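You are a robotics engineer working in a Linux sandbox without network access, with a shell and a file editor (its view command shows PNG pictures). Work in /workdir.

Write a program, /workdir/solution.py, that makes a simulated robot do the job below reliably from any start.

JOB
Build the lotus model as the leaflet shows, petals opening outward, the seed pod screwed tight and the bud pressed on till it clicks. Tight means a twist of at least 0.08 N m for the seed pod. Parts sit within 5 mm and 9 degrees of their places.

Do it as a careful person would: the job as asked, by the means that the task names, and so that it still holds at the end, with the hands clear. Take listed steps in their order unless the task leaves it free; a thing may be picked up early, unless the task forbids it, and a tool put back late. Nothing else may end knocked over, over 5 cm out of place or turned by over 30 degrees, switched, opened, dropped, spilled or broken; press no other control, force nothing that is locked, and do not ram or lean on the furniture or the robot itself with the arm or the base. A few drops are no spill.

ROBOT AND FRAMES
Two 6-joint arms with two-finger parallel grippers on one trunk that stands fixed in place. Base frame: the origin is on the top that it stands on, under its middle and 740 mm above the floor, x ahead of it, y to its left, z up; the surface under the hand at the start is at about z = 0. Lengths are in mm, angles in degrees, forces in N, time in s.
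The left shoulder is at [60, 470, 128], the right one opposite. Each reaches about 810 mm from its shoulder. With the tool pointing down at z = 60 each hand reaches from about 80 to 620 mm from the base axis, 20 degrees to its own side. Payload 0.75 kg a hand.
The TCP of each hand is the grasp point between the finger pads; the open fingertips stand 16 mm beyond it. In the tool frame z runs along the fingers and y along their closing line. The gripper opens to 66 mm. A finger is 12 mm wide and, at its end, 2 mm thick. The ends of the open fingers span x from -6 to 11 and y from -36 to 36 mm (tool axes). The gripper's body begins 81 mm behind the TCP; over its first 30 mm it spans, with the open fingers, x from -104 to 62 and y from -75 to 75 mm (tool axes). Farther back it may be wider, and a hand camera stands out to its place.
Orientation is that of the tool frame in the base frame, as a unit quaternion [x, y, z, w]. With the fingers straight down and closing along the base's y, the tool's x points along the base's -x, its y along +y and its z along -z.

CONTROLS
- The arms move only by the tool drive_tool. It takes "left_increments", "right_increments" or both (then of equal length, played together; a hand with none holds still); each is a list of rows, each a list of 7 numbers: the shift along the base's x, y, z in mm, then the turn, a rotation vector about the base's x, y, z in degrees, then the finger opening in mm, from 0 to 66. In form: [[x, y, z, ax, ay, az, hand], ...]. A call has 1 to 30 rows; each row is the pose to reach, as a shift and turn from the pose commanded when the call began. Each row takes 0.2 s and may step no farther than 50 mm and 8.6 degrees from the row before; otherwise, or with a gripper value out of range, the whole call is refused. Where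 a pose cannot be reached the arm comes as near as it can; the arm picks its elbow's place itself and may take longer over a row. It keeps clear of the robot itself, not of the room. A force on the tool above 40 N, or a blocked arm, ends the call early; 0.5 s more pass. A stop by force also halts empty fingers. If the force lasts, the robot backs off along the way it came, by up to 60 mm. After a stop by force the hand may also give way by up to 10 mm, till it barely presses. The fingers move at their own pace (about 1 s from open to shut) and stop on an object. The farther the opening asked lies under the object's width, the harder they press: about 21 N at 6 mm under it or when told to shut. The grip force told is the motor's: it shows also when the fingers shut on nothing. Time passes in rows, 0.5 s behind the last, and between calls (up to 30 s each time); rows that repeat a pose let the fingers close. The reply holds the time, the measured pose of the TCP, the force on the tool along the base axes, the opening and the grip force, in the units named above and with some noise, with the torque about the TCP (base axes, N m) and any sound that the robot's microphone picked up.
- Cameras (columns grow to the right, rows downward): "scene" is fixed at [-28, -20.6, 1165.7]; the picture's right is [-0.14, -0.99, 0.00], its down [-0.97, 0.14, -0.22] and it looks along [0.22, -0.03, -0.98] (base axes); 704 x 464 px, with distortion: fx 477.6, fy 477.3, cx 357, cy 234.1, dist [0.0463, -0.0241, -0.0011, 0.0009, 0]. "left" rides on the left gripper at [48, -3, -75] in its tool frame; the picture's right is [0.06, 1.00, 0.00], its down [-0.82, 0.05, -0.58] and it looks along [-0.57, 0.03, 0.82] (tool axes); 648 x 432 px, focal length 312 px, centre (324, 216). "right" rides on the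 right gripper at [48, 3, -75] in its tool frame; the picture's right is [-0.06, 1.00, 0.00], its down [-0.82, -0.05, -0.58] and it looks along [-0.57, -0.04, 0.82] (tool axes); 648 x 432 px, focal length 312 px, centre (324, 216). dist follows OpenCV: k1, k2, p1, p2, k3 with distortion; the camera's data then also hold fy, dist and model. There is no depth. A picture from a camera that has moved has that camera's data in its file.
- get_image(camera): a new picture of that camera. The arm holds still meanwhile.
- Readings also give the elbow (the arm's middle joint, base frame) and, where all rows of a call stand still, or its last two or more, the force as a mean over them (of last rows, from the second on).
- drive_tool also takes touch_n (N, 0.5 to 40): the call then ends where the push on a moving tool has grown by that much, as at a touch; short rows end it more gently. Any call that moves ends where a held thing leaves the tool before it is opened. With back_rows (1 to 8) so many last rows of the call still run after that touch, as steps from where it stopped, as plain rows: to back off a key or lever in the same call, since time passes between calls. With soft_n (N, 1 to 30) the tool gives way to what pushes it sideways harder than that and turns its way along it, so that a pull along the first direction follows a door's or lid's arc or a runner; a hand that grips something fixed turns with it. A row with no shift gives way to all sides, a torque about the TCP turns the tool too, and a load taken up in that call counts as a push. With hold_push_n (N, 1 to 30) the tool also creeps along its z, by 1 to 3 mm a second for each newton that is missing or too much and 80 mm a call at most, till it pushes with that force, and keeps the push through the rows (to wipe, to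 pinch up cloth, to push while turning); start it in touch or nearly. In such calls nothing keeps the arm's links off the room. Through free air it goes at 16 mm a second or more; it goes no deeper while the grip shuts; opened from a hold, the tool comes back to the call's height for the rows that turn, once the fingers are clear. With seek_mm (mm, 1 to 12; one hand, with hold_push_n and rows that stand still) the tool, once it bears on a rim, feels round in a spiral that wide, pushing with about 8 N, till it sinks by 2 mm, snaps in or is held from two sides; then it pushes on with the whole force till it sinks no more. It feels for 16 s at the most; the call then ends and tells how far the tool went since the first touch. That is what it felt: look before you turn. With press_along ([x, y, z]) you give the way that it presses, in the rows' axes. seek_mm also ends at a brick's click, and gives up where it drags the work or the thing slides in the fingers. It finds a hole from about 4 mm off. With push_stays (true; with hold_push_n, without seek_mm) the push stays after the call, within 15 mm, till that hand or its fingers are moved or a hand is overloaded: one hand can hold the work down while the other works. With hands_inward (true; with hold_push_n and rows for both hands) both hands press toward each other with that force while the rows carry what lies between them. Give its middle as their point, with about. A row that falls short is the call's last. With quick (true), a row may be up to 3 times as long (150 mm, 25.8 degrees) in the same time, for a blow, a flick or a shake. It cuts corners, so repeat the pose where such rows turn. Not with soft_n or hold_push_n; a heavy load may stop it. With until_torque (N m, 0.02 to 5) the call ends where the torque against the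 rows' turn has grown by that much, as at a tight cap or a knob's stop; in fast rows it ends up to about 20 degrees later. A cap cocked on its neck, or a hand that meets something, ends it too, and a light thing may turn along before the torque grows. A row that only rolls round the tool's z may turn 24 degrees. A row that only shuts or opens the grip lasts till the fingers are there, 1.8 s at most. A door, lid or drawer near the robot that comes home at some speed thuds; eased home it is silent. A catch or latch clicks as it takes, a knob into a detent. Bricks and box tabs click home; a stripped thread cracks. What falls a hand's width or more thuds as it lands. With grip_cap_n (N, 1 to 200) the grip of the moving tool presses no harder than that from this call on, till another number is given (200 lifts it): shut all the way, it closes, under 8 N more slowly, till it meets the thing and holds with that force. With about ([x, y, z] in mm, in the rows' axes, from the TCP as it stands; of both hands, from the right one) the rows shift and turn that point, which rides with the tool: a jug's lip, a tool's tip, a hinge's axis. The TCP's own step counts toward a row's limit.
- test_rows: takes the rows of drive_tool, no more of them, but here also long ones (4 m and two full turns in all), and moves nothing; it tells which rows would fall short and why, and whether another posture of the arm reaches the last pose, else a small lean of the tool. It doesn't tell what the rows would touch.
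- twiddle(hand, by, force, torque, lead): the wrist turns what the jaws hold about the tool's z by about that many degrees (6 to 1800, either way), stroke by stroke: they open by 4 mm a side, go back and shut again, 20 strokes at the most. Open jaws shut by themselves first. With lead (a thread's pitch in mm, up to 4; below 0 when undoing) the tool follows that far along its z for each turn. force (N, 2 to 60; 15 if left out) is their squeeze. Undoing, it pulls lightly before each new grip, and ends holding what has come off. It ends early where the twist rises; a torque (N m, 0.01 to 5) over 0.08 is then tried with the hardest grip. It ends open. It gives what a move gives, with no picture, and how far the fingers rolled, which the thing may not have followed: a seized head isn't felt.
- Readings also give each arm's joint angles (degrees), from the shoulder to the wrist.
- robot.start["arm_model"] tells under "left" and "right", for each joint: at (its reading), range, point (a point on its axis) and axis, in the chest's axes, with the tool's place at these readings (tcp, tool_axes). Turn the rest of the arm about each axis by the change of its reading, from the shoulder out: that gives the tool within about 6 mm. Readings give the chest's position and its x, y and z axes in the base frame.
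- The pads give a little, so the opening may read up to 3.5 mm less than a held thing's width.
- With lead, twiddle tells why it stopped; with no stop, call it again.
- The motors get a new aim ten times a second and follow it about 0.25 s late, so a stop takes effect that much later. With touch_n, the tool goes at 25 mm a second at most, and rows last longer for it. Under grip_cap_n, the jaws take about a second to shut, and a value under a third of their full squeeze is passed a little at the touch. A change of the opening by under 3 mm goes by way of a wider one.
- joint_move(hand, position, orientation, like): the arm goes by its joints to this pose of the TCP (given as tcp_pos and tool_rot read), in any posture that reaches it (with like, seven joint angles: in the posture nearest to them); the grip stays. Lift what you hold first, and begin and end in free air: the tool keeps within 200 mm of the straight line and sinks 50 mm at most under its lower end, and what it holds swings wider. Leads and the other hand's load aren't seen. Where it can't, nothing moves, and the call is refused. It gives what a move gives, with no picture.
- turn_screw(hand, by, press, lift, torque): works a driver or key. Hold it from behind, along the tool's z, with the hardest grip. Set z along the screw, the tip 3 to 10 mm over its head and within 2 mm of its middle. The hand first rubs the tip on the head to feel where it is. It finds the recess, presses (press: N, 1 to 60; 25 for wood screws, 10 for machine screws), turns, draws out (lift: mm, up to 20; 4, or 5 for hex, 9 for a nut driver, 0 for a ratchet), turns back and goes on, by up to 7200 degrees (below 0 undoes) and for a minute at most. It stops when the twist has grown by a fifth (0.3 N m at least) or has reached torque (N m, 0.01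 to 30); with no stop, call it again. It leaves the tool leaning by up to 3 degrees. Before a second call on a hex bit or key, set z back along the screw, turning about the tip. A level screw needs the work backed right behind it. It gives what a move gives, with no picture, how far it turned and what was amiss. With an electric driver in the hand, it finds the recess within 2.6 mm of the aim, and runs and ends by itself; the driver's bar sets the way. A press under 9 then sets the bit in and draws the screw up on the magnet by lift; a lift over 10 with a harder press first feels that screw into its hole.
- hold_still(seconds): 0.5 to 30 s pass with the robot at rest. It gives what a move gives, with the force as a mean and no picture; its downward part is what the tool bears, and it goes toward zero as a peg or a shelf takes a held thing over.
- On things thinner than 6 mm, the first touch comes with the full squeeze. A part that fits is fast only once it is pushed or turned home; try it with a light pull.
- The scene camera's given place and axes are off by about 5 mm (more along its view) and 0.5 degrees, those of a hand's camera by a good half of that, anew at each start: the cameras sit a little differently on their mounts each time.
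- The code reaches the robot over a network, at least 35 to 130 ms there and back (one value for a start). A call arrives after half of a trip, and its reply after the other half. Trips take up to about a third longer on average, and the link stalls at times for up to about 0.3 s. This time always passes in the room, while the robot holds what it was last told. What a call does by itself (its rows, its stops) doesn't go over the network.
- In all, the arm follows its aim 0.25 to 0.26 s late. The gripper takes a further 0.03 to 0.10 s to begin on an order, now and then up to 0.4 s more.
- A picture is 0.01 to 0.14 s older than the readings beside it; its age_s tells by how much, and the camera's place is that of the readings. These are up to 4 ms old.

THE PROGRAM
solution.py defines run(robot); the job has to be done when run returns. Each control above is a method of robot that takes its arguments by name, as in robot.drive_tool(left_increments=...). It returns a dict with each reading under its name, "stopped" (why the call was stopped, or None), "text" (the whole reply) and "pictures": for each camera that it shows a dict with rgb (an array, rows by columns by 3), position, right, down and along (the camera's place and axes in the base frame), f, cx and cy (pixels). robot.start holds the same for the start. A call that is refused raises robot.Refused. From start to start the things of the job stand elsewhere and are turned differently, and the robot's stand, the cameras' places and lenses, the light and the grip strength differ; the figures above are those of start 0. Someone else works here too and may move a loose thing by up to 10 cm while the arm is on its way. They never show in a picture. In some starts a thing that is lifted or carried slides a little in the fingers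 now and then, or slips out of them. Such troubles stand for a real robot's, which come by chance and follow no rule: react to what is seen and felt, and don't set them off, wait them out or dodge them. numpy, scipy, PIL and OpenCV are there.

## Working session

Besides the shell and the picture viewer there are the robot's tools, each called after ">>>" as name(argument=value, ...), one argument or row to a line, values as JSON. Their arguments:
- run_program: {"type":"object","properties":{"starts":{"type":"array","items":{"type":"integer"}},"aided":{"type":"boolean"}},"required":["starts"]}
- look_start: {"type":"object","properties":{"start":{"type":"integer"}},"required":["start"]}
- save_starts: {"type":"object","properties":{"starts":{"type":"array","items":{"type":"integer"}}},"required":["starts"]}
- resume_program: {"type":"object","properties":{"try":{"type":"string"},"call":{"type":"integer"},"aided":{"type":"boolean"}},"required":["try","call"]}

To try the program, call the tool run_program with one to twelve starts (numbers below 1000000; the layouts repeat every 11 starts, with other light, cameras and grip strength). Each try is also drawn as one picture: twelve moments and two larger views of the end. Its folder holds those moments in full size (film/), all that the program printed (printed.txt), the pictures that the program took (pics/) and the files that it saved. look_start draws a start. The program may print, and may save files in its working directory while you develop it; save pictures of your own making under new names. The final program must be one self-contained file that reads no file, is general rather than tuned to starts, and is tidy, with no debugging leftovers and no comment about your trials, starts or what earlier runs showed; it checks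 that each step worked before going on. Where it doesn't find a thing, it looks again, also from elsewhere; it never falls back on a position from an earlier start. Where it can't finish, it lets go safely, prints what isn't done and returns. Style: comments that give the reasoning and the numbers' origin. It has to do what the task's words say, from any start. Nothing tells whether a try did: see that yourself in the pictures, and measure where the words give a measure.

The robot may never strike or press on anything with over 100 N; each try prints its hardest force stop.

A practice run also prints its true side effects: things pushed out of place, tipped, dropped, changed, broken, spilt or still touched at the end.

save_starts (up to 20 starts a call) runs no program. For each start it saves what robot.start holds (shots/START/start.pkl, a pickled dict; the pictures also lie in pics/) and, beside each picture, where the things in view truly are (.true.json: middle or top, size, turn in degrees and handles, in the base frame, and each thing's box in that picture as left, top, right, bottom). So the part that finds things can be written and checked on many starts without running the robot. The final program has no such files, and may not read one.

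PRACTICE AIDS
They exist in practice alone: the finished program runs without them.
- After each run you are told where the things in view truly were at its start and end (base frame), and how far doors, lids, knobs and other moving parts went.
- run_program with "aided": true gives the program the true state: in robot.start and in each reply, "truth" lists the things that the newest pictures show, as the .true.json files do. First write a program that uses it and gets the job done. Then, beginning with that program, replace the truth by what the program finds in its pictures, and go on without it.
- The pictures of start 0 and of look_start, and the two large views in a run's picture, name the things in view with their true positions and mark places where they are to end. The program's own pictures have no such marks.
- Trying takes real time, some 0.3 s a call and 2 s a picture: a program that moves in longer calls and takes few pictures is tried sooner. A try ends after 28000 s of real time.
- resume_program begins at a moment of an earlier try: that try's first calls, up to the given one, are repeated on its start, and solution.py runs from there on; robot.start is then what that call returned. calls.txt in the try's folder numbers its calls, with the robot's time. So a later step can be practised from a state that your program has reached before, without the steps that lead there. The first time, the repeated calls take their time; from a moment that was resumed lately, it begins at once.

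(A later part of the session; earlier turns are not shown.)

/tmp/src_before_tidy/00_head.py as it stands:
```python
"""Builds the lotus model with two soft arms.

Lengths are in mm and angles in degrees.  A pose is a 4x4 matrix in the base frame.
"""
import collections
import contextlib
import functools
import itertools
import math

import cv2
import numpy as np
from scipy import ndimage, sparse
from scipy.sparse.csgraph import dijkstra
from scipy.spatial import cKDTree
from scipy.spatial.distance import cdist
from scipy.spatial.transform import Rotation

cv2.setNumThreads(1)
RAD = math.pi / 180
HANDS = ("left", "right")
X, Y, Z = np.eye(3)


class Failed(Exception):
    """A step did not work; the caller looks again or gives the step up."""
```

```bash
cd /workdir; cat src/60_room.py; cat src/45_parts.py; cat src/00_head.py
```

```text
# ---------------------------------------------------------------- keeping clear

def beads(start, end, radius, count):
    return [(*point, radius) for point in np.linspace(start, end, count)]


@functools.lru_cache(None)
def hand_balls(opening):
    """Balls (x, y, z, radius) in the tool frame that fill the fingers and the hand's body."""
    balls = []
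    for z in (15, 12, 8, 3, -3, -11, -21, -34, -50, -66):
        low, high, pad, thick = finger_cut(z)
        radius = max(1.2, 0.55 * thick)
        for side in (-1, 1):
            y = side * (opening / 2 + pad + thick / 2)
            balls += beads((low + 0.8 * radius, y, z), (high - 0.8 * radius, y, z), radius, 4 if z > 10 else 3)
    for x in (-17, 13):                                              # the rail that the fingers run on
        balls += beads((x, -60, -98), (x, 60, -98), 25, 5)
    for z in (-102, -132):                                           # the motor, on the side away from the camera
        balls += beads((-84, 0, z), (-40, 0, z), 35, 3)
    balls += [(50, 0, -80, 19), (42, 0, -104, 23)]                   # the camera
    balls += beads((0, 0, -135), (0, 0, -200), 41, 3)
    return np.array(balls, float)


def arm_balls(arm, joints):
    """Balls along the upper arm and forearm, for joint angles of shape (n, 6)."""
    _, axes, points = chain(arm.shoulder, joints + arm.offsets)
    shoulder, elbow, wrist = points[:, 1], points[:, 2], points[:, 4]
    ahead = np.cross(axes[:, 1], unit(elbow - shoulder))
    bend = elbow - CRANK * unit(ahead + unit(elbow - shoulder) * CRANK / UPPER)
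    upper = np.linspace(shoulder, bend, 7, axis=1)[:, 2:]
    lower = np.linspace(elbow, wrist, 8, axis=1)
    return np.concatenate([upper, lower], 1), np.r_[[42] * 4, 48, 52, 45, 42, 42, 40, 40, 40, 42]


@functools.lru_cache(None)
def part_balls(kind):
    points = SHAPES[kind].skin(6.0)[0]
    return np.c_[points[::max(1, len(points) // 90)], np.full(len(points), 1.5)[::max(1, len(points) // 90)]]


def posed(tools, balls):
    """The balls' centres for each of the poses."""
    return np.einsum("nij,mj->nmi", tools[:, :3, :3], balls[:, :3]) + tools[:, None, :3, 3]


def gaps_to(shape, where, centres, radii, care):
    """How far each ball stays from a shape, up to `care`."""
    local = apply(inverse(where), centres)
    if shape.blocks is not None:
        beyond = np.maximum(shape.blocks[0] - local[..., None, :], local[..., None, :] - shape.blocks[1])
        distances = np.linalg.norm(np.maximum(beyond, 0), axis=-1) + np.minimum(beyond.max(-1), 0)
        return np.minimum(distances.min(-1) - radii, care)
    gaps = np.linalg.norm(np.maximum(abs(local - shape.centre) - shape.half, 0), axis=-1) - radii
    near = gaps < care
    distances = shape.tree.query(local[near], distance_upper_bound=care + 55)[0]        # no ball is wider than that
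    gaps[near] = distances - np.broadcast_to(radii, near.shape)[near]
    return np.minimum(gaps, care)


CAMERA, GAZE = np.array([48.0, 0, -75]), spin(Y * -18) @ Z      # in the tool frame; the gaze passes the fingertips


def looking_at(spot, distance, pitches):
    """Tool poses all round a spot in which the camera sees it from that far."""
    return np.array([hand_pose(spot, yaw, pitch) @ pose(-CAMERA - GAZE * distance)
                     for yaw in range(0, 360, 15) for pitch in pitches])


class Room:
    """Everything that the arms must keep clear of, and ways round it."""
    CARE = 22.0                     # clearances beyond this are all the same
    GRAZE = 2.5                     # the fingertips may graze what a petal lies on: its rim is only 3 to 11 mm up

    def __init__(self, link):
        self.link, self.arms = link, link.arms
        self.feet = {arm: Thing("foot", pose(arm.shoulder * [1, 1, 0] + 4.5 * X)) for arm in self.arms}
        self.things = [Thing("pole", pose()), *self.feet.values()]
        self.table, self.right_wall, self.back_wall = 0.0, -640.0, 700.0       # safe bounds till the trays are found
        self.chance = np.random.default_rng(0)
        self.mishaps = []           # tool poses in which a grasp has failed

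    def the(self, kind):
        return next((thing for thing in self.things if thing.kind == kind), None)

    def mishaps_at(self, thing):
        """How many grasps have failed, or are being tried, within a part's length of it."""
        return sum(norm(tool[:3, 3] - thing.middle) < 45 for tool in self.mishaps)

    def model(self):
        """The base and all that is mounted on it."""
        return [thing for thing in self.things if self.the("base") in thing.carriers()]

    def gaps(self, centres, radii, skip=()):
        """The least clearance of each set of balls from the table, the walls and the things that no hand holds."""
        lifted = centres + np.outer(radii < 3, Z * self.GRAZE)
        gaps = np.min([lifted[..., 2] - self.table, centres[..., 1] - self.right_wall,
                       self.back_wall - centres[..., 0]], axis=0)
        least = np.minimum((gaps - radii).min(1), self.CARE)
        low, high = (centres - radii[:, None]).min(1), (centres + radii[:, None]).max(1)
        for thing in self.things:
            if thing not in skip and isinstance(thing.carriers()[-1], Thing):
                where, balls = thing.place(), lifted if thing.kind in FIXTURES else centres
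                middle, half = apply(where, thing.shape.centre), abs(where[:3, :3]) @ thing.shape.half + self.CARE
                near = np.all((low < middle + half) & (high > middle - half), axis=1) & (least > -2)
                if near.any():
                    gaps = gaps_to(thing.shape, where, balls[near], radii, self.CARE)
                    least[near] = np.minimum(least[near], gaps.min(1))
        return least

    def body(self, arm, joints, opening, load=None):
        """Centres and radii of the balls of the hand, its load (kind and pose in the tool frame) and the arm."""
        balls = hand_balls(round(opening))
        if load:
            held = part_balls(load[0])
            balls = np.vstack([np.c_[apply(load[1], held[:, :3]), held[:, 3]], balls])
        links, radii = arm_balls(arm, joints)
        return np.concatenate([posed(arm.tool_at(joints), balls), links], 1), np.r_[balls[:, 3], radii]

    def held_by(self, arm):
        return next((thing for thing in self.things if thing.holder is arm), None)

    def load(self, arm):
        thing = self.held_by(arm)
        return (thing.kind, thing.pose) if thing else None

    def clearance(self, arm, joints, opening, load=None, skip=(), other=None):
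        """The clearance at each of these joint angles; from the `other` arm too, as it now stands."""
        joints = np.reshape(joints, (-1, 6))
        centres, radii = self.body(arm, joints, opening, load)
        least = self.gaps(centres, radii, skip)
        # The robot keeps a hand off its arm's foot by the readings and aims, which are off by up to 15 mm.
        foot, balls = self.feet[arm], hand_balls(round(opening))
        as_read = posed(chain(arm.shoulder, joints)[0], balls)
        least = np.minimum(least, gaps_to(foot.shape, foot.pose, as_read, balls[:, 3] + 5, self.CARE).min(1))
        # The hand can fold back against its own upper arm, whose five balls come thirteenth from last.
        hand, upper = slice(-40, -13), slice(-13, -8)
        apart = np.linalg.norm(centres[:, hand, None] - centres[:, None, upper], axis=3)
        apart = apart - radii[hand, None] - radii[upper]
        least = np.minimum(least, apart.min((1, 2)))
        if other:
            theirs, sizes = self.body(other, other.joints[None], other.opening, self.load(other))
            if np.linalg.norm(centres[:, ::4, None] - theirs[0, ::4], axis=3).min() < 220:
                least = np.minimum(least, [(cdist(own, theirs[0]) - radii[:, None] - sizes).min() for own in centres])
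        return least

    def partner(self, arm):
        return self.arms[1 - self.arms.index(arm)]

    def route(self, arm, goal):
        """Joint angles by way of which the arm gets to the goal with room to spare (a lazy roadmap)."""
        start = arm.joints
        if not within_range(goal, give=4):
            raise Failed("the %s arm can't reach that far" % arm.name)
        state = (max(arm.opening, arm.gap), self.load(arm), (), self.partner(arm))
        nodes = [start, goal]
        ends = self.clearance(arm, nodes, *state)
        # The first nodes lie above either end, and where the arm is drawn in; chance adds more if need be.
        ways = (Z * 45, Z * 110, Z * 190, Z * 70 - flat(start[0]) * 70, Z * 70 - flat(goal[0]) * 70)
        nodes += [arm.joints_for(shifted(arm.tool_at(end), way)) for end in (start, goal) for way in ways]
        nodes += [np.r_[a[0], lean, bend, b[3], 80, b[5]] for a in (start, goal) for b in (start, goal)
                  for lean, bend in ((-15, 90), (-35, 120))]
        for spare in (16, 16, 10, 6):
            nodes[2:] = [node for node in nodes[2:] if within_range(node)]
            points = np.array(nodes)
            points = points[np.r_[True, True, self.clearance(arm, points[2:], *state) > spare]]
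            costs = np.linalg.norm((points[:, None] - points) * [1, 1, 1, 0.5, 0.6, 0.4], axis=2) + 8
            checked = set()
            for _ in range(60):
                lengths, before = dijkstra(costs, indices=1, return_predecessors=True)
                if not np.isfinite(lengths[0]):
                    break
                order = [0]
                while order[-1] != 1:
                    order.append(before[order[-1]])
                for i, j in zip(order, order[1:]):
                    if (i, j) not in checked:
                        along = np.linspace(points[i], points[j], 3 + int(costs[i, j] / 2))
                        tcps = arm.tool_at(np.vstack([along, start, goal]))[:, :3, 3]
                        # At its ends the way may be as tight as they are, and widens from there.
                        allowed = np.minimum(spare, (ends - 0.7 + 0.12 * cdist(tcps[:-2], tcps[-2:])).min(1))
                        if np.any(self.clearance(arm, along, *state) < allowed):
                            costs[i, j] = costs[j, i] = 0
                            break
                        checked.add((i, j))
                else:
                    return list(points[order[1:]])
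            share = self.chance.random((25, 1))
            between = start * share + goal * (1 - share) + [0, -15, 0, 0, 0, 0]
            nodes += list(between + self.chance.normal(size=(25, 6)) * [15, 18, 22, 30, 25, 40])
        raise Failed("no free way for the %s arm" % arm.name)

    def travel(self, arm, goal, rest=0):
        """Goes to these joint angles, slowing at each corner."""
        corners, rows = [arm.joints] + self.route(arm, goal), []
        for start, end in zip(corners, corners[1:]):
            if abs(end - start).max() > 0.05:
                rows += arm.paced([end], start=start)
        aims = arm.aims_along(rows or [goal])
        self.link.drive({arm: aims + aims[-1:] * rest})

    def park(self, arm):
        """Takes an arm out of the other one's way."""
        home = arm.joints_for(mirrored(arm, *HOME))
        if abs(arm.joints - home)[:3].max() > 8:
            self.travel(arm, home)

    def postures(self, arm, tools, opening, load=None, skip=(), margin=1.5):
        """For each tool pose a cost for strain and tight room; it is infinite where the pose can't be."""
        joints = arm.joints_for(np.asarray(tools))
        costs = strain(joints)
        able = np.isfinite(costs)
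        if able.any():
            room = self.clearance(arm, joints[able], opening, load, skip)
            costs[able] += np.where(room > margin, 4 * ramp(room, margin + 6, margin) ** 2, np.inf)
        return costs

    def way_out(self, arm, joints, opening, length, skip=(), margin=1.0):
        """A clear straight move of the open hand away from these joint angles, back along the fingers or upward."""
        tool = arm.tool_at(joints)
        back, inward = -tool[:3, 2], unit((arm.shoulder - tool[:3, 3]) * [1, 1, 0])
        for way in (back, unit(Z + back), Z, unit(Z + back + 0.5 * inward), unit(back + 0.5 * inward)):
            path = arm.line(joints, shifted(tool, way * length))
            if path and self.clearance(arm, path, opening, skip=skip).min() > margin:
                return path
        return None

    def lookout(self, arm, points, busy, face=None):
        """Joint angles from which this hand watches the other at work, or None.

        The other arm goes through the joint angles `busy`.  The best place shows the most of the points, crosswise
        to the working hand's own camera, and looks squarely on the `face` (a normal) of a flat part.
        """
        other, spot = self.partner(arm), points.mean(0)
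        tools = np.concatenate([looking_at(spot, distance, (-5, 10, 25, 40, 55)) for distance in (175, 215, 270)])
        costs = self.postures(arm, tools, 66, margin=14) / 3
        joints, eyes = arm.joints_for(tools), posed(tools, CAMERA[None])[:, 0]
        theirs, sizes = self.body(other, np.array(busy), 44)
        sights, own = unit(spot - eyes), unit(spot - apply(other.tool_at(busy[0]), CAMERA))
        costs += np.linalg.norm(eyes - spot, axis=1) / 60 + 4 * (sights @ own) ** 2 + self.chance.random(len(costs))
        if face is not None:
            costs += 6 * ramp(abs(sights @ face), 0.8, 0.2)
        shapes = [(thing.shape, thing.place()) for thing in self.things if thing.holder is not other]
        best = (np.inf, None)
        for k in np.argsort(costs):
            if costs[k] >= best[0]:
                break
            centres, radii = self.body(arm, joints[k:k + 1], 66)
            if min((cdist(centres[0], each) - radii[:, None] - sizes).min() for each in theirs) > 22:
                aside = np.linalg.norm(np.cross(unit(points - eyes[k])[:, None], theirs[0] - eyes[k]), axis=2)
                shown = unhidden(eyes[k], points + 2 * unit(eyes[k] - points), shapes) & (aside > sizes).all(1)
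                best = min(best, (costs[k] + 8 * (1 - shown.mean()), joints[k]), key=lambda option: option[0])
        return best[1]

    def viewpoints(self, arm, spot, distance, count):
        """Joint angles from which the hand's camera sees a spot from different sides, in the order of its roll."""
        tools = looking_at(spot, distance, (-5, 10, 25))
        costs, chosen = self.postures(arm, tools, 66, margin=15), []
        ways = tools[:, :3, :3] @ GAZE
        while len(chosen) < count and np.isfinite(costs).any():
            apart = cdist(ways, ways[chosen]).min(1) if chosen else np.linalg.norm(ways[:, :2], axis=1)
            chosen.append(np.argmin(costs - 8 * apart))
            costs[chosen[-1]] = np.inf
        found = sorted(arm.joints_for(tools[chosen]), key=lambda joints: joints[5])
        return found[::-1] if arm.joints[5] > 0 else found


# ---------------------------------------------------------------- the parts
# All sizes are measured on the parts in close pictures.  A part's origin is the middle of its foot,
# and its z points up when it sits in the model.

def circle(at, radius, sides, z):
    return lathe([(radius, z)], sides, at)[0]


def block(x, y, deep, wide, bottom, top):
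    return prism([(z, x - deep / 2, x + deep / 2, y - wide / 2, y + wide / 2) for z in (bottom, top)])


def slot_frame(radius, angle):
    return turned(Z, angle) @ pose((radius, 0, HUB_TOP))


BASE_TOP = 26.0
HOLES = {"stem": (-30.0, 12.0), "leaf": (33.8, -45.8), "stalk": (79.0, 24.0)}
HUB_TOP, POST_TOP, STUD_TOP, STALK_SHOULDER, STALK_TOP = 93.6, 107.7, 115.6, 135.0, 143.0
SLOTS = {"large": [slot_frame(27.53, 30 + 60 * k) for k in range(6)],
         "small": [slot_frame(17.82, 60 * k) for k in range(6)]}
SLOT_MOUTH = np.array([(2.72, -5.22, 0), (2.72, 5.22, 0), (-2.72, 5.22, 0), (-2.72, -5.22, 0)])


class Blade:
    """A petal: a cupped blade on a flat tab.  The blade leans toward +x, its hollow side facing -x.

    It starts at the `knee` (x, z).  Its `lean` and its `cup` (curvature across) are polynomials along its length,
    counted from its middle, and its `half_widths` are those at the STATIONS.
    """
    STATIONS = np.array([0, .1, .2, .3, .4, .5, .6, .7, .8, .88, .95, 1])
    THICK, TAB_THICK, TAB_WIDE = 2.4, 3.4, 8.85

    def __init__(self, tab, knee, length, lean, cup, half_widths):
        self.tab, self.cup, self.half_widths = tab, cup, half_widths
        self.share = np.linspace(0, 1, 101)
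        self.lean = np.polyval(lean, self.share - 0.5) * RAD
        steps = np.stack([np.sin(self.lean), 0 * self.lean, np.cos(self.lean)], 1) * length / 100
        self.spine = [knee[0], 0, knee[1]] + np.cumsum(steps, 0) - steps

    def cut(self, share, across):
        """Points of the hollow face at this share of the length (across: -1 to 1), and its normal there."""
        k = int(round(share * 100))
        normal = np.array([-math.cos(self.lean[k]), 0, math.sin(self.lean[k])])
        y = np.asarray(across, float) * np.interp(share, self.STATIONS, self.half_widths)
        return self.spine[k] + np.outer(y, Y) + np.outer(np.polyval(self.cup, share - 0.5) * y ** 2, normal), normal

    def shape(self):
        cuts = [self.cut(share, np.linspace(-1, 1, 7)) for share in self.STATIONS]
        rings = np.array([np.vstack([face - normal * self.THICK, face[::-1]]) for face, normal in cuts])
        return Shape([block(0, 0, self.TAB_THICK, self.TAB_WIDE, 0, self.tab), capped(rings)], back=X)


BLADES = {"large": Blade(16.5, (-1.26, 16.1), 78.2, (-11.7, -33.8, 54.5), (0.0021, 0.0142),
                         (4.8, 10.35, 15.5, 20.1, 23.5, 25.25, 24.95, 22.35, 17.6, 12.2, 6.2, 0.3)),
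          "small": Blade(16.5, (-0.96, 15.8), 65.3, (-9.9, -30.1, 25.9), (0.0013, 0.0145),
                         (5.3, 8.35, 11.3, 13.9, 15.8, 16.65, 16.3, 14.55, 11.45, 7.95, 4.1, 0.3))}

SHAPES = {
    "base": Shape([lathe([(0, 0), (100, 0), (100, 23.6), (97.6, BASE_TOP), (0, BASE_TOP)], 64, squash=0.76)],
                  [circle(HOLES["stem"], 9.76, 6, BASE_TOP), circle(HOLES["leaf"], 5.5, 16, BASE_TOP),
                   circle(HOLES["stalk"], 6.7, 16, BASE_TOP)]),
    "leaf": Shape([lathe([(0, 0), (3.9, 0), (3.9, 43), (44.4, 49.2), (44.4, 50.9), (8.66, 46.5), (8.66, 58.1),
                          (7.5, 61.6), (4.3, 65.1), (0, 66.2)], 40)], back=-Z),
    "stem": Shape([lathe([(0, 0), (7.9, 0), (7.9, 21.8), (0, 21.8)], 6),
                   lathe([(6.2, 21.8), (6.2, 79.6), (29.3, 79.6), (32.9, 83.2), (32.9, 92.7), (31.9, HUB_TOP),
                          (7.9, HUB_TOP), (7.9, 106.7), (6.9, POST_TOP), (2.75, POST_TOP), (2.75, 114.8),
                          (1.9, STUD_TOP), (0, STUD_TOP)], 40)],
                  [apply(slot, SLOT_MOUTH) for slots in SLOTS.values() for slot in slots]),
    "ring": Shape([lathe([(8.4, 0), (12.2, 0), (12.2, 12.3), (17.8, 23.7), (15.8, 23.7), (11.7, 14.3), (8.4, 14.3),
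                          (8.4, 0)], 24)]),
    "pod": Shape([lathe([(0, 0), (9.65, 0), (9.65, 8), (15.85, 20.8), (15.85, 30.6), (14.75, 31.7), (0, 31.7)], 24)]),
    "stalk": Shape([lathe([(0, 0), (4.9, 0), (4.9, STALK_SHOULDER), (2.95, STALK_SHOULDER), (2.95, 142),
                           (1.95, STALK_TOP), (0, STALK_TOP)], 16)]),
    "bud": Shape([lathe([(0, 0), (8.45, 0), (8.45, 9.1), (14, 15.1), (16.6, 25.5), (16.5, 32), (14.6, 38.1),
                         (12.5, 44.1), (8.7, 50.1), (5.1, 55.1), (0, 60.4)], 24)]),
    "large": BLADES["large"].shape(), "small": BLADES["small"].shape(),
    # The trays carry two slotted rails and blocks with a hole; the leaflet leans back by 30 degrees.
    "left tray": Shape([block(0, 0, 220, 300, 0, 8), block(-85, 41.5, 24, 188, 8, 24), block(15, 41.5, 24, 188, 8, 24),
                        block(60.5, -112, 32, 32, 8, 30)], blocky=True),
    "right tray": Shape([block(0, 0, 220, 300, 0, 8), block(-70, -55, 24, 156, 8, 24), block(15, -55, 24, 156, 8, 24),
                         block(62, 98, 32, 32, 8, 30), block(88, -20, 32, 32, 8, 30)], blocky=True),
    "leaflet": Shape([prism([(0, 0, 190, -210, 210), (267, 154, 157, -210, 210)])]),
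    # The robot's own fixed parts: the room round an arm's foot that it keeps a hand out of, and the camera's pole.
    "foot": Shape([lathe([(0, 0), (108, 0), (113, 35), (114, 85), (57, 87), (57, 152), (0, 152)], 24)]),
    "pole": Shape([lathe([(0, 0), (58, 0), (58, 25), (40, 45), (40, 700), (0, 700)], 12)])}
NAMES = {"base": "base", "leaf": "leaf", "stem": "flower stem", "ring": "stamen ring", "pod": "seed pod",
         "large": "large petal", "small": "small petal", "stalk": "bud stalk", "bud": "bud"}
FINGERTIPS = np.array([3.0, 0, 12])        # the middle of the patch that holds, in the tool frame


def finger_cut(z):
    """A finger's cut at this height in the tool frame: x from, x to, how far its pad falls back, its thickness."""
    back = 16 - z
    thick = np.interp(back, (0, 24, 46, 68, 82), (1.7, 10, 17.5, 21, 24))
    return -2 - 0.32 * back, 8.2 + 0.28 * back, 0.09 * back, thick


@functools.lru_cache(None)
def fingers(opening):
    """The two fingers in the tool frame: they taper to 10 x 1.7 mm, and their pads toe in by 5 degrees."""
    cuts = [(z, *finger_cut(z)) for z in (-66, -52, -30, -8, 16)]
    rings = prism([(z, low, high, opening / 2 + pad, opening / 2 + pad + thick) for z, low, high, pad, thick in cuts])
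    return Shape([rings, (rings * [1, -1, 1])[:, ::-1]])
"""Builds the lotus model with two soft arms.

The arms' readings are some millimetres and degrees off, while the parts fit within about 1 mm.  So the program

1. photographs the table with both hand cameras and calibrates the arms on these pictures,
2. finds the parts by their colours and fits their known shapes to the edges in the pictures,
3. plans for each part a chain of grasps, with a handover where one hand can't both take it and fit it,
4. puts it in under the eyes of both cameras, in the leaflet's order, and checks its seat,
5. looks again and retries wherever a step fails, and at the end looks the whole model over.

Lengths are in mm and angles in degrees.  A pose is a 4x4 matrix in the base frame.
"""
import collections
import contextlib
import functools
import itertools
import math

import cv2
import numpy as np
from scipy import ndimage, sparse
from scipy.sparse.csgraph import dijkstra
from scipy.spatial import cKDTree
from scipy.spatial.distance import cdist
from scipy.spatial.transform import Rotation

cv2.setNumThreads(1)
RAD = math.pi / 180
HANDS = ("left", "right")
X, Y, Z = np.eye(3)


class Failed(Exception):
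    """A step did not work; the caller looks again or gives the step up."""


SETBACKS = (Failed, ValueError)        # numpy raises the latter where a fit has nothing to go by
```

```bash
cd /workdir; grep -n "next\|TROUBLE\|plan " runs/028_start140/log.txt | tail -60 | cut -c1-170; cat src/70_grasps.py
```

```text
218: 482   853 next left fit=inf relay=12.52 grasp=end 0 0 at=[ 220. -100.  150.]
224: 497   878 next right fit=inf relay=6.76 grasp=flat 1 -15 at=[ 220. -200.  150.]
230: 511   898 next left fit=0.51 relay=inf grasp=None at=None
245: 532   929 plan left [198. 378.   3.] across 0.45 0 -1 -45 1 8 cost=22.65 brushed=0
250: 543   950 next left fit=inf relay=12.65 grasp=end 180 0 at=[ 220. -100.  150.]
256: 557   972 next right fit=inf relay=7.18 grasp=flat -1 -30 at=[220.  -0. 150.]
262: 572   998 next left fit=0.73 relay=inf grasp=None at=None
277: 593  1034 plan right [ 385. -394.    7.] across 0.45 0 -1 0 1 8 cost=15.97 brushed=0
279: 597  1046 TROUBLE the small petal is not where it was where=pick:2047 < take_up:2551 < mount:2563 < build:2614
283: 612  1068 plan left [201.  69.   3.] across 0.55 0 -1 -15 1 5 cost=16.41 brushed=0
288: 622  1091 next left fit=inf relay=6.12 grasp=flat 1 0 at=[ 220. -100.  240.]
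294: 635  1107 next right fit=0.0 relay=inf grasp=None at=None
309: 656  1138 plan right [ 451. -457.    5.] end 270 -40 cost=16.58 brushed=0
314: 666  1158 next right fit=inf relay=5.97 grasp=flat 1 0 at=[ 220. -200.  150.]
320: 680  1178 next left fit=0.0 relay=inf grasp=None at=None
335: 701  1208 plan right [ 210. -285.    3.] across 0.45 0 1 -15 1 5 cost=16.87 brushed=0
340: 711  1227 next right fit=inf relay=6.48 grasp=flat 1 0 at=[ 220. -100.  150.]
346: 726  1251 next left fit=0.0 relay=inf grasp=None at=None
361: 746  1280 plan right [ 271. -399.    3.] across 0.55 0 1 -15 1 3 cost=16.92 brushed=0
366: 756  1299 next right fit=inf relay=6.07 grasp=flat -1 0 at=[ 220. -100.  240.]
372: 769  1318 next left fit=0.0 relay=inf grasp=None at=None
392: 796  1352 plan right [399. -91.  11.] tab -1 -30 1 2 0 0 cost=18.98 brushed=0
397: 806  1370 next right fit=inf relay=7.25 grasp=flat 1 -30 at=[ 220. -100.  150.]
403: 822  1397 next left fit=1.11 relay=inf grasp=None at=None
418: 844  1434 plan right [ 391. -288.   18.] tab -1 0 1 5 0 -22 cost=22.61 brushed=0
423: 854  1453 next right fit=inf relay=10.05 grasp=flat -1 30 at=[ 220. -200.  150.]
429: 868  1472 next left fit=inf relay=15.88 grasp=across 0.55 0 -1 0 1 8 at=[ 220. -100.  150.]
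435: 883  1489 next right fit=inf relay=9.99 grasp=flat -1 30 at=[ 220. -100.  150.]
441: 897  1509 next left fit=inf relay=15.81 grasp=across 0.55 0 -1 0 1 8 at=[ 220. -100.  150.]
447: 911  1527 next right fit=inf relay=9.99 grasp=flat -1 30 at=[ 220. -100.  150.]
453: 925  1547 next left fit=inf relay=15.81 grasp=across 0.55 0 -1 0 1 8 at=[ 220. -100.  150.]
459: 939  1566 TROUBLE the small petal can't be fitted as it is held where=mount:2577 < build:2614
460: 943  1570 next right fit=inf relay=9.99 grasp=flat -1 30 at=[ 220. -100.  150.]
466: 957  1589 next left fit=inf relay=15.72 grasp=across 0.55 0 -1 0 1 8 at=[ 220. -100.  150.]
472: 971  1608 next right fit=inf relay=9.98 grasp=flat -1 30 at=[ 220. -100.  150.]
478: 985  1628 next left fit=inf relay=15.73 grasp=across 0.55 0 -1 0 1 8 at=[ 220. -100.  150.]
484: 999  1647 next right fit=inf relay=9.99 grasp=flat -1 30 at=[ 220. -100.  150.]
490:1013  1667 next left fit=inf relay=15.73 grasp=across 0.55 0 -1 0 1 8 at=[ 220. -100.  150.]
496:1027  1686 TROUBLE the small petal can't be fitted as it is held where=mount:2577 < build:2614
497:1031  1690 next right fit=inf relay=10.0 grasp=flat -1 30 at=[ 220. -100.  150.]
503:1046  1710 next left fit=inf relay=15.73 grasp=across 0.55 0 -1 0 1 8 at=[ 220. -100.  150.]
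509:1060  1729 next right fit=inf relay=10.0 grasp=flat -1 30 at=[ 220. -100.  150.]
515:1074  1749 next left fit=inf relay=15.71 grasp=across 0.55 0 -1 0 1 8 at=[ 220. -100.  150.]
521:1088  1768 next right fit=inf relay=9.98 grasp=flat -1 30 at=[ 220. -100.  150.]
527:1102  1788 next left fit=inf relay=15.72 grasp=across 0.55 0 -1 0 1 8 at=[ 220. -100.  150.]
533:1116  1807 TROUBLE the small petal can't be fitted as it is held where=mount:2577 < build:2614
537:1136  1842 plan right [ 145. -141.    3.] across 0.55 0 1 -15 1 5 cost=20.51 brushed=0
542:1144  1853 next right fit=inf relay=10.14 grasp=flat -1 30 at=[ 220. -100.  240.]
548:1157  1871 next left fit=inf relay=15.83 grasp=across 0.55 0 1 0 1 8 at=[ 220. -100.  240.]
554:1171  1892 next right fit=inf relay=9.96 grasp=flat -1 30 at=[ 220. -100.  240.]
560:1187  1914 next left fit=inf relay=15.71 grasp=across 0.55 0 1 0 1 8 at=[ 220. -100.  240.]
566:1201  1933 next right fit=inf relay=12.37 grasp=end 180 0 at=[ 220. -100.  150.]
572:1217  1959 next left fit=inf relay=6.77 grasp=flat 1 15 at=[ 220. -100.  240.]
578:1233  1984 TROUBLE the small petal can't be fitted as it is held where=mount:2577 < build:2614
579:1237  1988 next right fit=0.18 relay=inf grasp=None at=None
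594:1258  2018 plan right [ 439. -242.   82.] round 1 90 0 cost=14.77 brushed=0
599:1270  2043 next right fit=inf relay=5.82 grasp=round 0 15 0 at=[ 220. -200.  150.]
605:1283  2061 next left fit=0.11 relay=inf grasp=None at=None
620:1304  2090 plan right [ 187. -218.   29.] round 0 45 0 cost=8.41 brushed=0
625:1314  2109 next right fit=0.11 relay=inf grasp=None at=None


# ---------------------------------------------------------------- ways to hold a part

class Grasp:
    """The tool's pose in a part's frame, with the part's width there and the opening to come in with.

    The fingers point `along`, shut along `closing` and reach `down` past the `point`, with `spare` mm to each side.
    `cost` rates the hold itself; `fitting` rates it for putting the part into the model, None if unfit.
    The hand may come in turned by `askew`, a rotation vector; the part then squares up as the fingers shut.
    Grasps of one name differ only by the part's symmetry.
    """

    def __init__(self, name, point, along, closing, down, bite, width, spare, cost, fitting=None, middle=3.1,
                 askew=(0, 0, 0)):
        rot = spin(askew) @ np.c_[np.cross(closing, along), closing, along]
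        down = down @ rot
        # The fingertips end at z = 16 and span x = -2 to 8.2; their leading corner passes the point by `bite`.
        lead = np.clip(down[0] / 0.2, -1, 1)
        inward = np.array([-0.6 * lead, 0, -0.8])
        self.tool = pose(point, rot) @ pose(inward * bite / (inward @ down) - [middle + 5.1 * lead, 0, 16])
        self.name, self.point, self.closing, self.cost, self.fitting = name, point, closing, cost, fitting
        self.width, self.opening = width, min(66, round(width + 2 * spare))


# Where a turned part can be held: the height on it, its width there, the bite, and the least and the
# greatest lean of the tool from straight down the part's axis.  The first place serves for fitting it.
NECKS = {"leaf": [(54.5, 17.3, 5, 0, 45), (22, 7.8, 6, 90, 150)],
         "stem": [(102.5, 15.8, 6, 0, 45), (45, 12.4, 7, 75, 135)],
         "ring": [(19, 35.6, 12, 0, 30), (6, 24.4, 6, 60, 180)],
         "pod": [(26, 31.7, 8, 0, 135), (4, 19.3, 5, 90, 180)],
         "stalk": [(124, 9.8, 8, 0, 105), (70, 9.8, 6, 60, 120), (14, 9.8, 6, 75, 180)],
         "bud": [(28.5, 33.2, 8, 0, 135), (4.5, 16.9, 5, 90, 180)]}
# Leans in which a part can be fitted, from, best, to.  A lean above zero lowers the camera, so that it sees
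# under the part; the pod is turned about the tool's axis and so has to be held right on it.
FITTING_LEANS = {"leaf": (-30, 0, 45), "stem": (-30, 10, 45), "ring": (-15, 5, 30), "pod": (0, 0, 0),
                 "stalk": (0, 25, 30), "bud": (0, 35, 75)}


def round_grasps(kind):
    low, best, high = FITTING_LEANS[kind]
    for k, (height, width, bite, least, most) in enumerate(NECKS[kind]):
        for lean, yaw in itertools.product(range(-165, 181, 15), range(0, 360, 15)):
            if least <= abs(lean) <= most:
                along = flat(yaw) * math.sin(lean * RAD) - Z * math.cos(lean * RAD)
                down = unit(along - Z) if abs(lean) <= 45 else along
                fitting = ((lean - best) / 30) ** 2 if k == 0 and low <= lean <= high else None
                name = "round %d %d %d" % (k, lean, yaw % 60 * (kind == "stem"))
                cost, middle = k + 0.3 * abs(math.sin(2 * lean * RAD)), 0 if (kind, lean) == ("pod", 0) else 3.1
                yield Grasp(name, Z * height, along, flat(yaw + 90), down, bite, width, 6.5, cost, fitting, middle)


def width_grasps(blade):
    """Across the width of a lying petal.

    A grip askew is still within the pads' friction, and lets the hand lean aside where room or reach is short.
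    It needs a good bite, though: from the very fingertips the petal would be flicked away.
    """
    for (share, skew), side in itertools.product(((0.45, 0), (0.55, 0), (0.65, 0), (0.55, 22), (0.55, -22)), (1, -1)):
        rim, normal = blade.cut(share, [1])
        middle, closing = rim[0] * [1, 0, 1] - normal * blade.THICK / 2, spin(normal * skew) @ Y
        width = 2 * rim[0, 1] / math.cos(skew * RAD)
        for lean, face, bite in itertools.product(range(-45, 46, 15), (1, -1), (4.8, 8.5) if skew else (3.2, 4.8, 8.5)):
            along = -face * normal * math.cos(lean * RAD) - np.cross(closing, normal) * math.sin(lean * RAD)
            name = "across %.2f %d %d %d %d %.0f" % (share, skew, side, lean, face, bite)
            cost = (lean / 40) ** 2 + 10 / bite - 1 + 5 * abs(share - 0.55) + abs(skew) / 9
            yield Grasp(name, middle, along, side * closing, -face * normal, bite, width, 6, cost)


def tab_grasps(blade):
    """Across the tab of a lying petal."""
    for lean, side, face, bite, roll, skew in itertools.product(range(-45, 61, 15), (1, -1), (1, -1), (2.5, 5),
                                                                (0, 18, -18), (0, 22, -22)):
        along = face * X * math.cos(lean * RAD) + Z * math.sin(lean * RAD)
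        hidden = side == face           # the blade then lies behind the fingers, as the camera sees it
        name = "tab %d %d %d %.0f %d %d" % (side, lean, face, bite, roll, skew)
        cost = 0.5 + (lean / 45) ** 2 + 5 / bite + (abs(roll) + abs(skew)) / 14 + hidden
        yield Grasp(name, Z * 10, along, side * Y, along, bite, blade.TAB_WIDE, 5.5 + abs(skew) / 11, cost,
                    askew=roll * np.cross(Y, along) + skew * along)


def rim_grasps(blade):
    """By the upper rim of a petal that stands on its side."""
    for share, edge in itertools.product((0.4, 0.55, 0.7), (1, -1)):
        (rim, within), _ = blade.cut(share, [edge, 0.7 * edge])
        inward = unit(within - rim)
        lengthwise = unit(blade.cut(share + 0.03, [edge])[0][0] - blade.cut(share - 0.03, [edge])[0][0])
        normal = edge * np.cross(inward, unit(lengthwise - inward * (lengthwise @ inward)))
        point = rim + 3 * inward - normal * blade.THICK / 2
        for lean, steep, side in itertools.product((-30, -15, 0, 15, 30), (0, 10), (1, -1)):
            name, cost = "rim %.2f %d %d %d %d" % (share, edge, side, lean, steep), 2 + (lean / 40) ** 2 + steep / 8
            yield Grasp(name, point, spin(normal * lean) @ inward, side * normal, inward, 3, 3, 4.5, cost,
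                        askew=np.cross(normal, inward) * steep)


def end_grasps(blade):
    """By the end of the tab, which serves to turn a petal round between the hands."""
    for lean, yaw in itertools.product((-40, 0, 40), range(0, 360, 90)):
        along = Z * math.cos(lean * RAD) + flat(yaw + 90) * math.sin(lean * RAD)
        width, cost = blade.TAB_WIDE if yaw % 180 else blade.TAB_THICK, (lean / 50) ** 2 + 0.3 * bool(yaw % 180)
        yield Grasp("end %d %d" % (yaw, lean), Z * 6, along, flat(yaw), along, 4.5, width, 6.5, cost)


def flat_grasps(blade):
    """Flat near the tip, for fitting: only so do the fingers keep off the neighbours and the camera see the slot."""
    face, normal = blade.cut(0.7, [0])
    point = face[0] - normal * blade.THICK / 2
    for lean, side in itertools.product(range(-60, 61, 15), (1, -1)):
        along = Y * math.sin(lean * RAD) - np.cross(Y, normal) * math.cos(lean * RAD)
        yield Grasp("flat %d %d" % (side, lean), point, along, side * normal, along, 6, 3, 6.5, 0.5, (lean / 35) ** 2)


def blade_grasps(kind):
    for family in (width_grasps, tab_grasps, rim_grasps, end_grasps, flat_grasps):
        yield from family(BLADES[kind])


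@functools.lru_cache(None)
def grasps(kind):
    """All the ways to hold a part in which the open hand stays off it."""
    found, clear = list(round_grasps(kind) if kind in NECKS else blade_grasps(kind)), {}
    for grasp in found:
        if grasp.name not in clear:
            balls = hand_balls(grasp.opening)
            gaps = gaps_to(SHAPES[kind], np.eye(4), apply(grasp.tool, balls[:, :3]), balls[:, 3], 5)
            clear[grasp.name] = gaps.min() > 0.8
    return [grasp for grasp in found if clear[grasp.name]]


def hands_clear(between, opening, other_opening, margin=4):
    """Whether two open hands, the second at this pose in the first one's frame, stay apart."""
    if between[2, 2] > 0.3:                    # under about 70 degrees apart their bodies meet
        return False
    ours, theirs = hand_balls(opening), hand_balls(other_opening)
    return (cdist(ours[:, :3], apply(between, theirs[:, :3])) - ours[:, 3:] - theirs[:, 3]).min() > margin
```

```bash
cd /workdir; grep -n "stock\|ring\|TROUBLE" runs/028_start136/log.txt | head -30 | cut -c1-260; ls runs/028_start136 runs/028_start136/ck | head -40; cat dev.py | head -120
```

```text
4:  71   124 stock leaflet [609, 50, 131] 0.33 right tray [351, -228, 13] 0.68 left tray [353, 342, 13] 0.66 base [374, 77, 12] 0.67 stem [412, 230, 69] 0.81 leaf [521, -239, 32] 0.72 stalk [439, -249, 82] 0.82 pod [200, 22, 15] 0.88 ring [324, -204, 19] 0.65 
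61: 152   258   sight ring [np.float64(0.02), np.float64(0.02)] moved=[ 1.2 -0.3  1.1  0.2  0.6  0.1]
62: 152   258 TROUBLE the stamen ring is not where it was where=pick:2047 < take_up:2551 < mount:2563 < build:2614
67: 168   284   sight ring [np.float64(0.75)] moved=[-0.4 -0.6  1.2 -0.1 -0.4  0.9]
70: 173   290 TROUBLE the fingers did not close on the stamen ring where=pick:2047 < take_up:2551 < mount:2563 < build:2614
75: 190   318   sight ring [np.float64(0.91)] moved=[-0.1  0.8  2.1 -2.1 -0.4  0.6]
78: 195   325 TROUBLE the fingers did not close on the stamen ring where=pick:2047 < take_up:2551 < mount:2563 < build:2614
83: 212   352   sight ring [np.float64(0.27), np.float64(0.56)] moved=[ 0.3 -0.9  2.1 -0.7  0.2  0.1]
86: 217   358 TROUBLE the fingers did not close on the stamen ring where=pick:2047 < take_up:2551 < mount:2563 < build:2614
91: 234   384   sight ring [np.float64(0.89)] moved=[-0.6  0.2  2.3 -2.1 -0.7  0.3]
94: 240   392   sight ring [np.float64(0.21), np.float64(0.19), np.float64(0.16), np.float64(0.21), np.float64(0.19), np.float64(0.12), np.float64(0.16), np.float64(0.18), np.float64(0.14), np.float64(0.15), np.float64(0.07), np.float64(0.09), np.float64(0.14)
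96: 244   400   sight ring [np.float64(0.22), np.float64(0.22), np.float64(0.16), np.float64(0.19), np.float64(0.17), np.float64(0.15), np.float64(0.14), np.float64(0.19), np.float64(0.18), np.float64(0.23), np.float64(0.1), np.float64(0.15), np.float64(0.15),
97: 246   404   sight ring [np.float64(0.19), np.float64(0.18), np.float64(0.13), np.float64(0.16), np.float64(0.15), np.float64(0.26), np.float64(0.13), np.float64(0.17), np.float64(0.18), np.float64(0.15), np.float64(0.22), np.float64(0.21), np.float64(0.23)
98: 246   404 TROUBLE the stamen ring is not where it was where=approach:2011 < hand_over:2071 < mount:2572 < build:2614
103: 271   459   sight ring [np.float64(0.75)] moved=[ 0.8  0.3  3.2 -0.9  0.7 -0.2]
106: 277   466   sight ring [np.float64(0.63), np.float64(0.63), np.float64(0.58), np.float64(0.6), np.float64(0.6), np.float64(0.48), np.float64(0.36), np.float64(0.61), np.float64(0.63), np.float64(0.61), np.float64(0.58), np.float64(0.34), np.float64(0.44),
108: 280   471   sight ring [np.float64(0.64), np.float64(0.64), np.float64(0.61), np.float64(0.62), np.float64(0.6), np.float64(0.64), np.float64(0.44), np.float64(0.53), np.float64(0.61), np.float64(0.6), np.float64(0.61), np.float64(0.41), np.float64(0.53),
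109: 283   477   sight ring [np.float64(0.63), np.float64(0.61)] moved=[ 0.9  1.   0.9 -0.5 -0.9 -0.6]
112: 291   486   sight ring [np.float64(0.65), np.float64(0.66), np.float64(0.63), np.float64(0.63), np.float64(0.63), np.float64(0.64), np.float64(0.63), np.float64(0.62), np.float64(0.62), np.float64(0.62), np.float64(0.63), np.float64(0.28), np.float64(0.09
117: 297   500   sight ring [np.float64(0.56), np.float64(0.57), np.float64(0.54), np.float64(0.54), np.float64(0.38), np.float64(0.54), np.float64(0.54), np.float64(0.52), np.float64(0.53), np.float64(0.52), np.float64(0.54), np.float64(0.28), np.float64(0.21
119: 300   504   sight ring [np.float64(0.53), np.float64(0.55), np.float64(0.5), np.float64(0.5)] moved=[-0.3 -0.3 -0.1 -0.2 -0.   0.4]
122: 303   507   sight ring [np.float64(0.54), np.float64(0.53), np.float64(0.5), np.float64(0.5)] moved=[ 0.3  0.  -0.1  0.4  0.1  1.7]
124: 306   510   sight ring [np.float64(0.58), np.float64(0.57), np.float64(0.54), np.float64(0.54)] moved=[-0.2 -0.2  0.3  0.2 -0.2 -0. ]
127: 311   515   sits ring 0.63 146 [-0.34  0.41  0.37] [1.16 1.09 3.04]
491:1039  1689 TROUBLE the small petal can't be fitted as it is held where=mount:2577 < build:2614
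528:1134  1827 TROUBLE the small petal can't be fitted as it is held where=mount:2577 < build:2614
670:1400  2224   sits ring 0.55 114 [0.54 0.48 0.13] [ 0.3  -0.69  2.26]
runs/028_start136:
calls.txt
ck
dv
film
film.png
log.txt
pics
printed.txt
rec.pkl
solution.py

runs/028_start136/ck:
0071_before_leaf.ck
0082_hover.ck
0119_before_stem.ck
0132_hover.ck
0149_before_ring.ck
0166_before_ring.ck
0188_before_ring.ck
0210_before_ring.ck
0232_before_ring.ck
0244_offer.ck
0268_before_ring.ck
0280_offer.ck
0295_hover.ck
0311_before_pod.ck
0325_hover.ck
0431_snug.ck
0438_before_large.ck
0451_offer.ck
0465_hover.ck
0481_before_large.ck
0495_offer.ck
0512_hover.ck
0528_before_large.ck
0540_offer.ck
0557_hover.ck
0580_before_large.ck
0595_offer.ck

# ======================= development only
import pickle as _pk, time as _time, os as _os, traceback as _tb
np.set_printoptions(precision=2, suppress=True, linewidth=170)
_REC = None; _LOG = None
def DEBUG(tag, *a, trace=False, **k):
    if trace: k['where'] = ' < '.join('%s:%d' % (f.name, f.lineno) for f in _tb.extract_tb(_sys.exc_info()[2])[::-1][:5])
    t = '%4d %5.0f' % (_REC.n, _REC.t) if _REC else ''
    print(t, tag, *[np.round(x, 2) if isinstance(x, (float, np.floating)) else x for x in a], *['%s=%s' % (n, np.round(v, 2) if isinstance(v, (float, np.floating)) else v) for n, v in k.items()], flush=True, file=_LOG)
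class Recorder:
    def __init__(s, robot):
        global _REC, _LOG
        _LOG = open('log.txt', 'w')
        s._r = robot; s.start = robot.start; s.Refused = robot.Refused; s.n = 0; s.t = robot.start.get('time', 0); _REC = s
        s._f = open('rec.pkl', 'wb'); _pk.dump(robot.start, s._f); s.truth = robot.start.get('truth'); s.seen = set(robot.start)
    def __getattr__(s, name):
        def f(**kw):
            r = getattr(s._r, name)(**kw); s.n += 1; s.t = r.get('time', s.t); s.truth = r.get('truth', s.truth)
            o = {k: v for k, v in r.items() if k != 'text'}
            if 'pictures' in o: o['pictures'] = {c: dict(p, rgb=cv2.imencode('.png', p['rgb'], [cv2.IMWRITE_PNG_COMPRESSION, 1])[1]) for c, p in o['pictures'].items()}
            _pk.dump((name, kw, o), s._f); s._f.flush()
            extra = {k: v for k, v in r.items() if k not in s.seen and k not in ('taken', 'truth', 'pictures') and 'allow a turn' not in k and 'mean force' not in k and 'so far' not in k}
            if extra or r['stopped']: DEBUG('   reply', name, r['stopped'], extra)
            return r
        return f
def checkpoint(name, obj):
    _publish()
    link = obj.link if hasattr(obj, 'link') else obj; r = link.robot; link.robot = None
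    _os.makedirs('ck', exist_ok=True); _pk.dump((_REC.n, obj), open(name + '.ck', 'wb')); link.robot = r
class _U(_pk.Unpickler):
    def find_class(s, m, n): return globals()[n] if n in globals() and isinstance(globals()[n], type) else super().find_class(m, n)
def restore(path, robot=None):
    n, obj = _U(open(path, 'rb')).load(); link = obj.link if hasattr(obj, 'link') else obj; link.robot = robot
    if robot is not None: robot.n = n
    return obj
import sys as _sys, types as _types
def _publish():
    m = _sys.modules.setdefault('S', _types.ModuleType('S'))
    for k, v in list(globals().items()):
        if isinstance(v, type) and v.__module__ in (__name__, 'S'): v.__module__ = 'S'; setattr(m, k, v)

def records(run):
    f = open('/workdir/runs/%s/rec.pkl' % run, 'rb'); start = _pk.load(f)
    def gen():
        while True:
            try: name, kw, r = _pk.load(f)
            except EOFError: return
            yield name, kw, r
    return start, gen()
def unpack(r):
    if 'pictures' in r: r = dict(r, pictures={c: dict(p, rgb=cv2.imdecode(p['rgb'], 1)) for c, p in r['pictures'].items()})
    return r
class Replay:
    class Refused(Exception): pass
    def __init__(s, run): s.start, s.g = records(run); s.n = 0
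    def __getattr__(s, name):
        def f(**kw):
            n, k, r = next(s.g); s.n += 1
            assert n == name, (s.n, n, name)
            return unpack(r)
        return f
def all_views(run, link, first=0, skip=0):
    """views of a recorded run with the calibration of link; dict call number -> View"""
    start, g = records(run); out = {}
    for a in link.arms: a.read(start)
    for n, (name, kw, r) in enumerate(g, first + 1):
        if 'left_tcp_pos' in r:
            for a in link.arms: a.read(r)
        if name == 'get_image' and kw['camera'] != 'scene' and n > skip:
            a = link.arms[HANDS.index(kw['camera'])]; out[n] = View(a, unpack(r)['pictures'][a.name]); out[n].truth = r.get('truth')
    return out

class Fake:
    """replays the first n calls of a run, then moves ideally and repeats the last picture"""
    class Refused(Exception): pass
    def __init__(s, run, n): s.rp = Replay(run); s.start = s.rp.start; s.left = n; s.last = s.start; s.pic = dict(s.start['pictures']); s.moved = False; s.aim = {}; s.width = {h: 0 for h in HANDS}
    def __getattr__(s, name):
        def f(**kw):
            if s.left > 0:
                s.left -= 1; r = getattr(s.rp, name)(**kw)
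                if 'left_tcp_pos' in r: s.last = r
                return r
            if name == 'get_image': return dict(stopped=None, pictures=s.pic)
            r = dict(s.last); r['stopped'] = None; r['text'] = ''; s.moved = True
            for h in HANDS:
                rows = kw.get(h + '_increments')
                if rows:
                    sh = np.array([60, 470 if h == 'left' else -470, 128.]); j = np.array(r[h + '_joint angles'])[READ_SLOTS] * READ_SIGNS[h]; A = Arm.__new__(Arm); A.shoulder = sh; A.extra_friction = 0; T0 = chain(sh, s.aim.get(h, j - A.sag(j)))[0]; prev = T0
                    for row in rows:
                        T = nudged(T0, np.array(row[:6])); d = twist_between(prev, T); prev = T
                        assert norm(d[:3]) <= 50 and norm(d[3:]) <= 8.6, d
                        s.aim[h] = unchain(sh, T); to = s.aim[h] + A.sag(j); j = np.clip(j, to - A.friction(j), to + A.friction(j)); T = chain(sh, j)[0]
                    q = np.zeros(7); q[READ_SLOTS] = j * READ_SIGNS[h]
                    r.update({h + '_joint angles': list(q), h + '_tcp_pos': list(T[:3, 3]), h + '_tool_rot': list(Rotation.from_matrix(T[:3, :3]).as_quat()), h + '_opening': rows[-1][6] or s.width[h]})
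                    r['time'] += 0.2 * len(rows) + 0.5
            s.last = r; return r
        return f

_LAST = {}; NOVIEW = False
def DEBUG_FIT(things, views, normal, shifts):
    _LAST['shifts'] = shifts
    c = np.linalg.inv(normal)
    for i, t in enumerate(things): t.doubt = np.sqrt(np.diag(c))[6 * i:6 * i + 6]
def DEBUG_FIRSTS(spreads): _LAST['firsts'] = [t.pose for t in spreads]
def moved(thing, first):
    at = FINGERTIPS if isinstance(thing.holder, Arm) else apply(first, thing.shape.centre)
    return np.r_[apply(thing.pose @ inverse(first), at) - at, twist_between(first, thing.pose)[3:]].round(1)
def DEBUG_VIEW(tag, view, things, others=()):
    if _REC is None: return
    if isinstance(view, list): return [DEBUG_VIEW(tag + ' ' + v.arm.name[0], v, things, others) for v in view]
    if NOVIEW: return
    im = cv2.resize(view.rgb, None, fx=2, fy=2, interpolation=cv2.INTER_CUBIC)
    for th in things:
        T = shifted(th.place(view), view.shift * (view.arm not in th.carriers())); p, a, k = th.shape.outline(apply(inverse(T), view.eye), 1.5); P = apply(T, p)
        ok = view.frames(P); ok[ok] = unhidden(view.eye, (P + 2 * unit(view.eye - P))[ok], blockers(view, [o for o in others if o is not th]))
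        for q, kk in zip(view.project(P[ok]) * 2 + .5, k[ok]): im[int(q[1] + .5):int(q[1] + 2.5), int(q[0] + .5):int(q[0] + 2.5)] = [(255, 0, 0), (0, 0, 255), (0, 255, 255)][kk]
    _os.makedirs('dv', exist_ok=True); cv2.imwrite('dv/%04d_%s.jpg' % (_REC.n, tag.replace(' ', '_')), im[..., ::-1], [cv2.IMWRITE_JPEG_QUALITY, 88])
def CHECKPOINT(name, obj):
    if _REC: checkpoint('ck/%04d_%s' % (_REC.n, name), obj)
```

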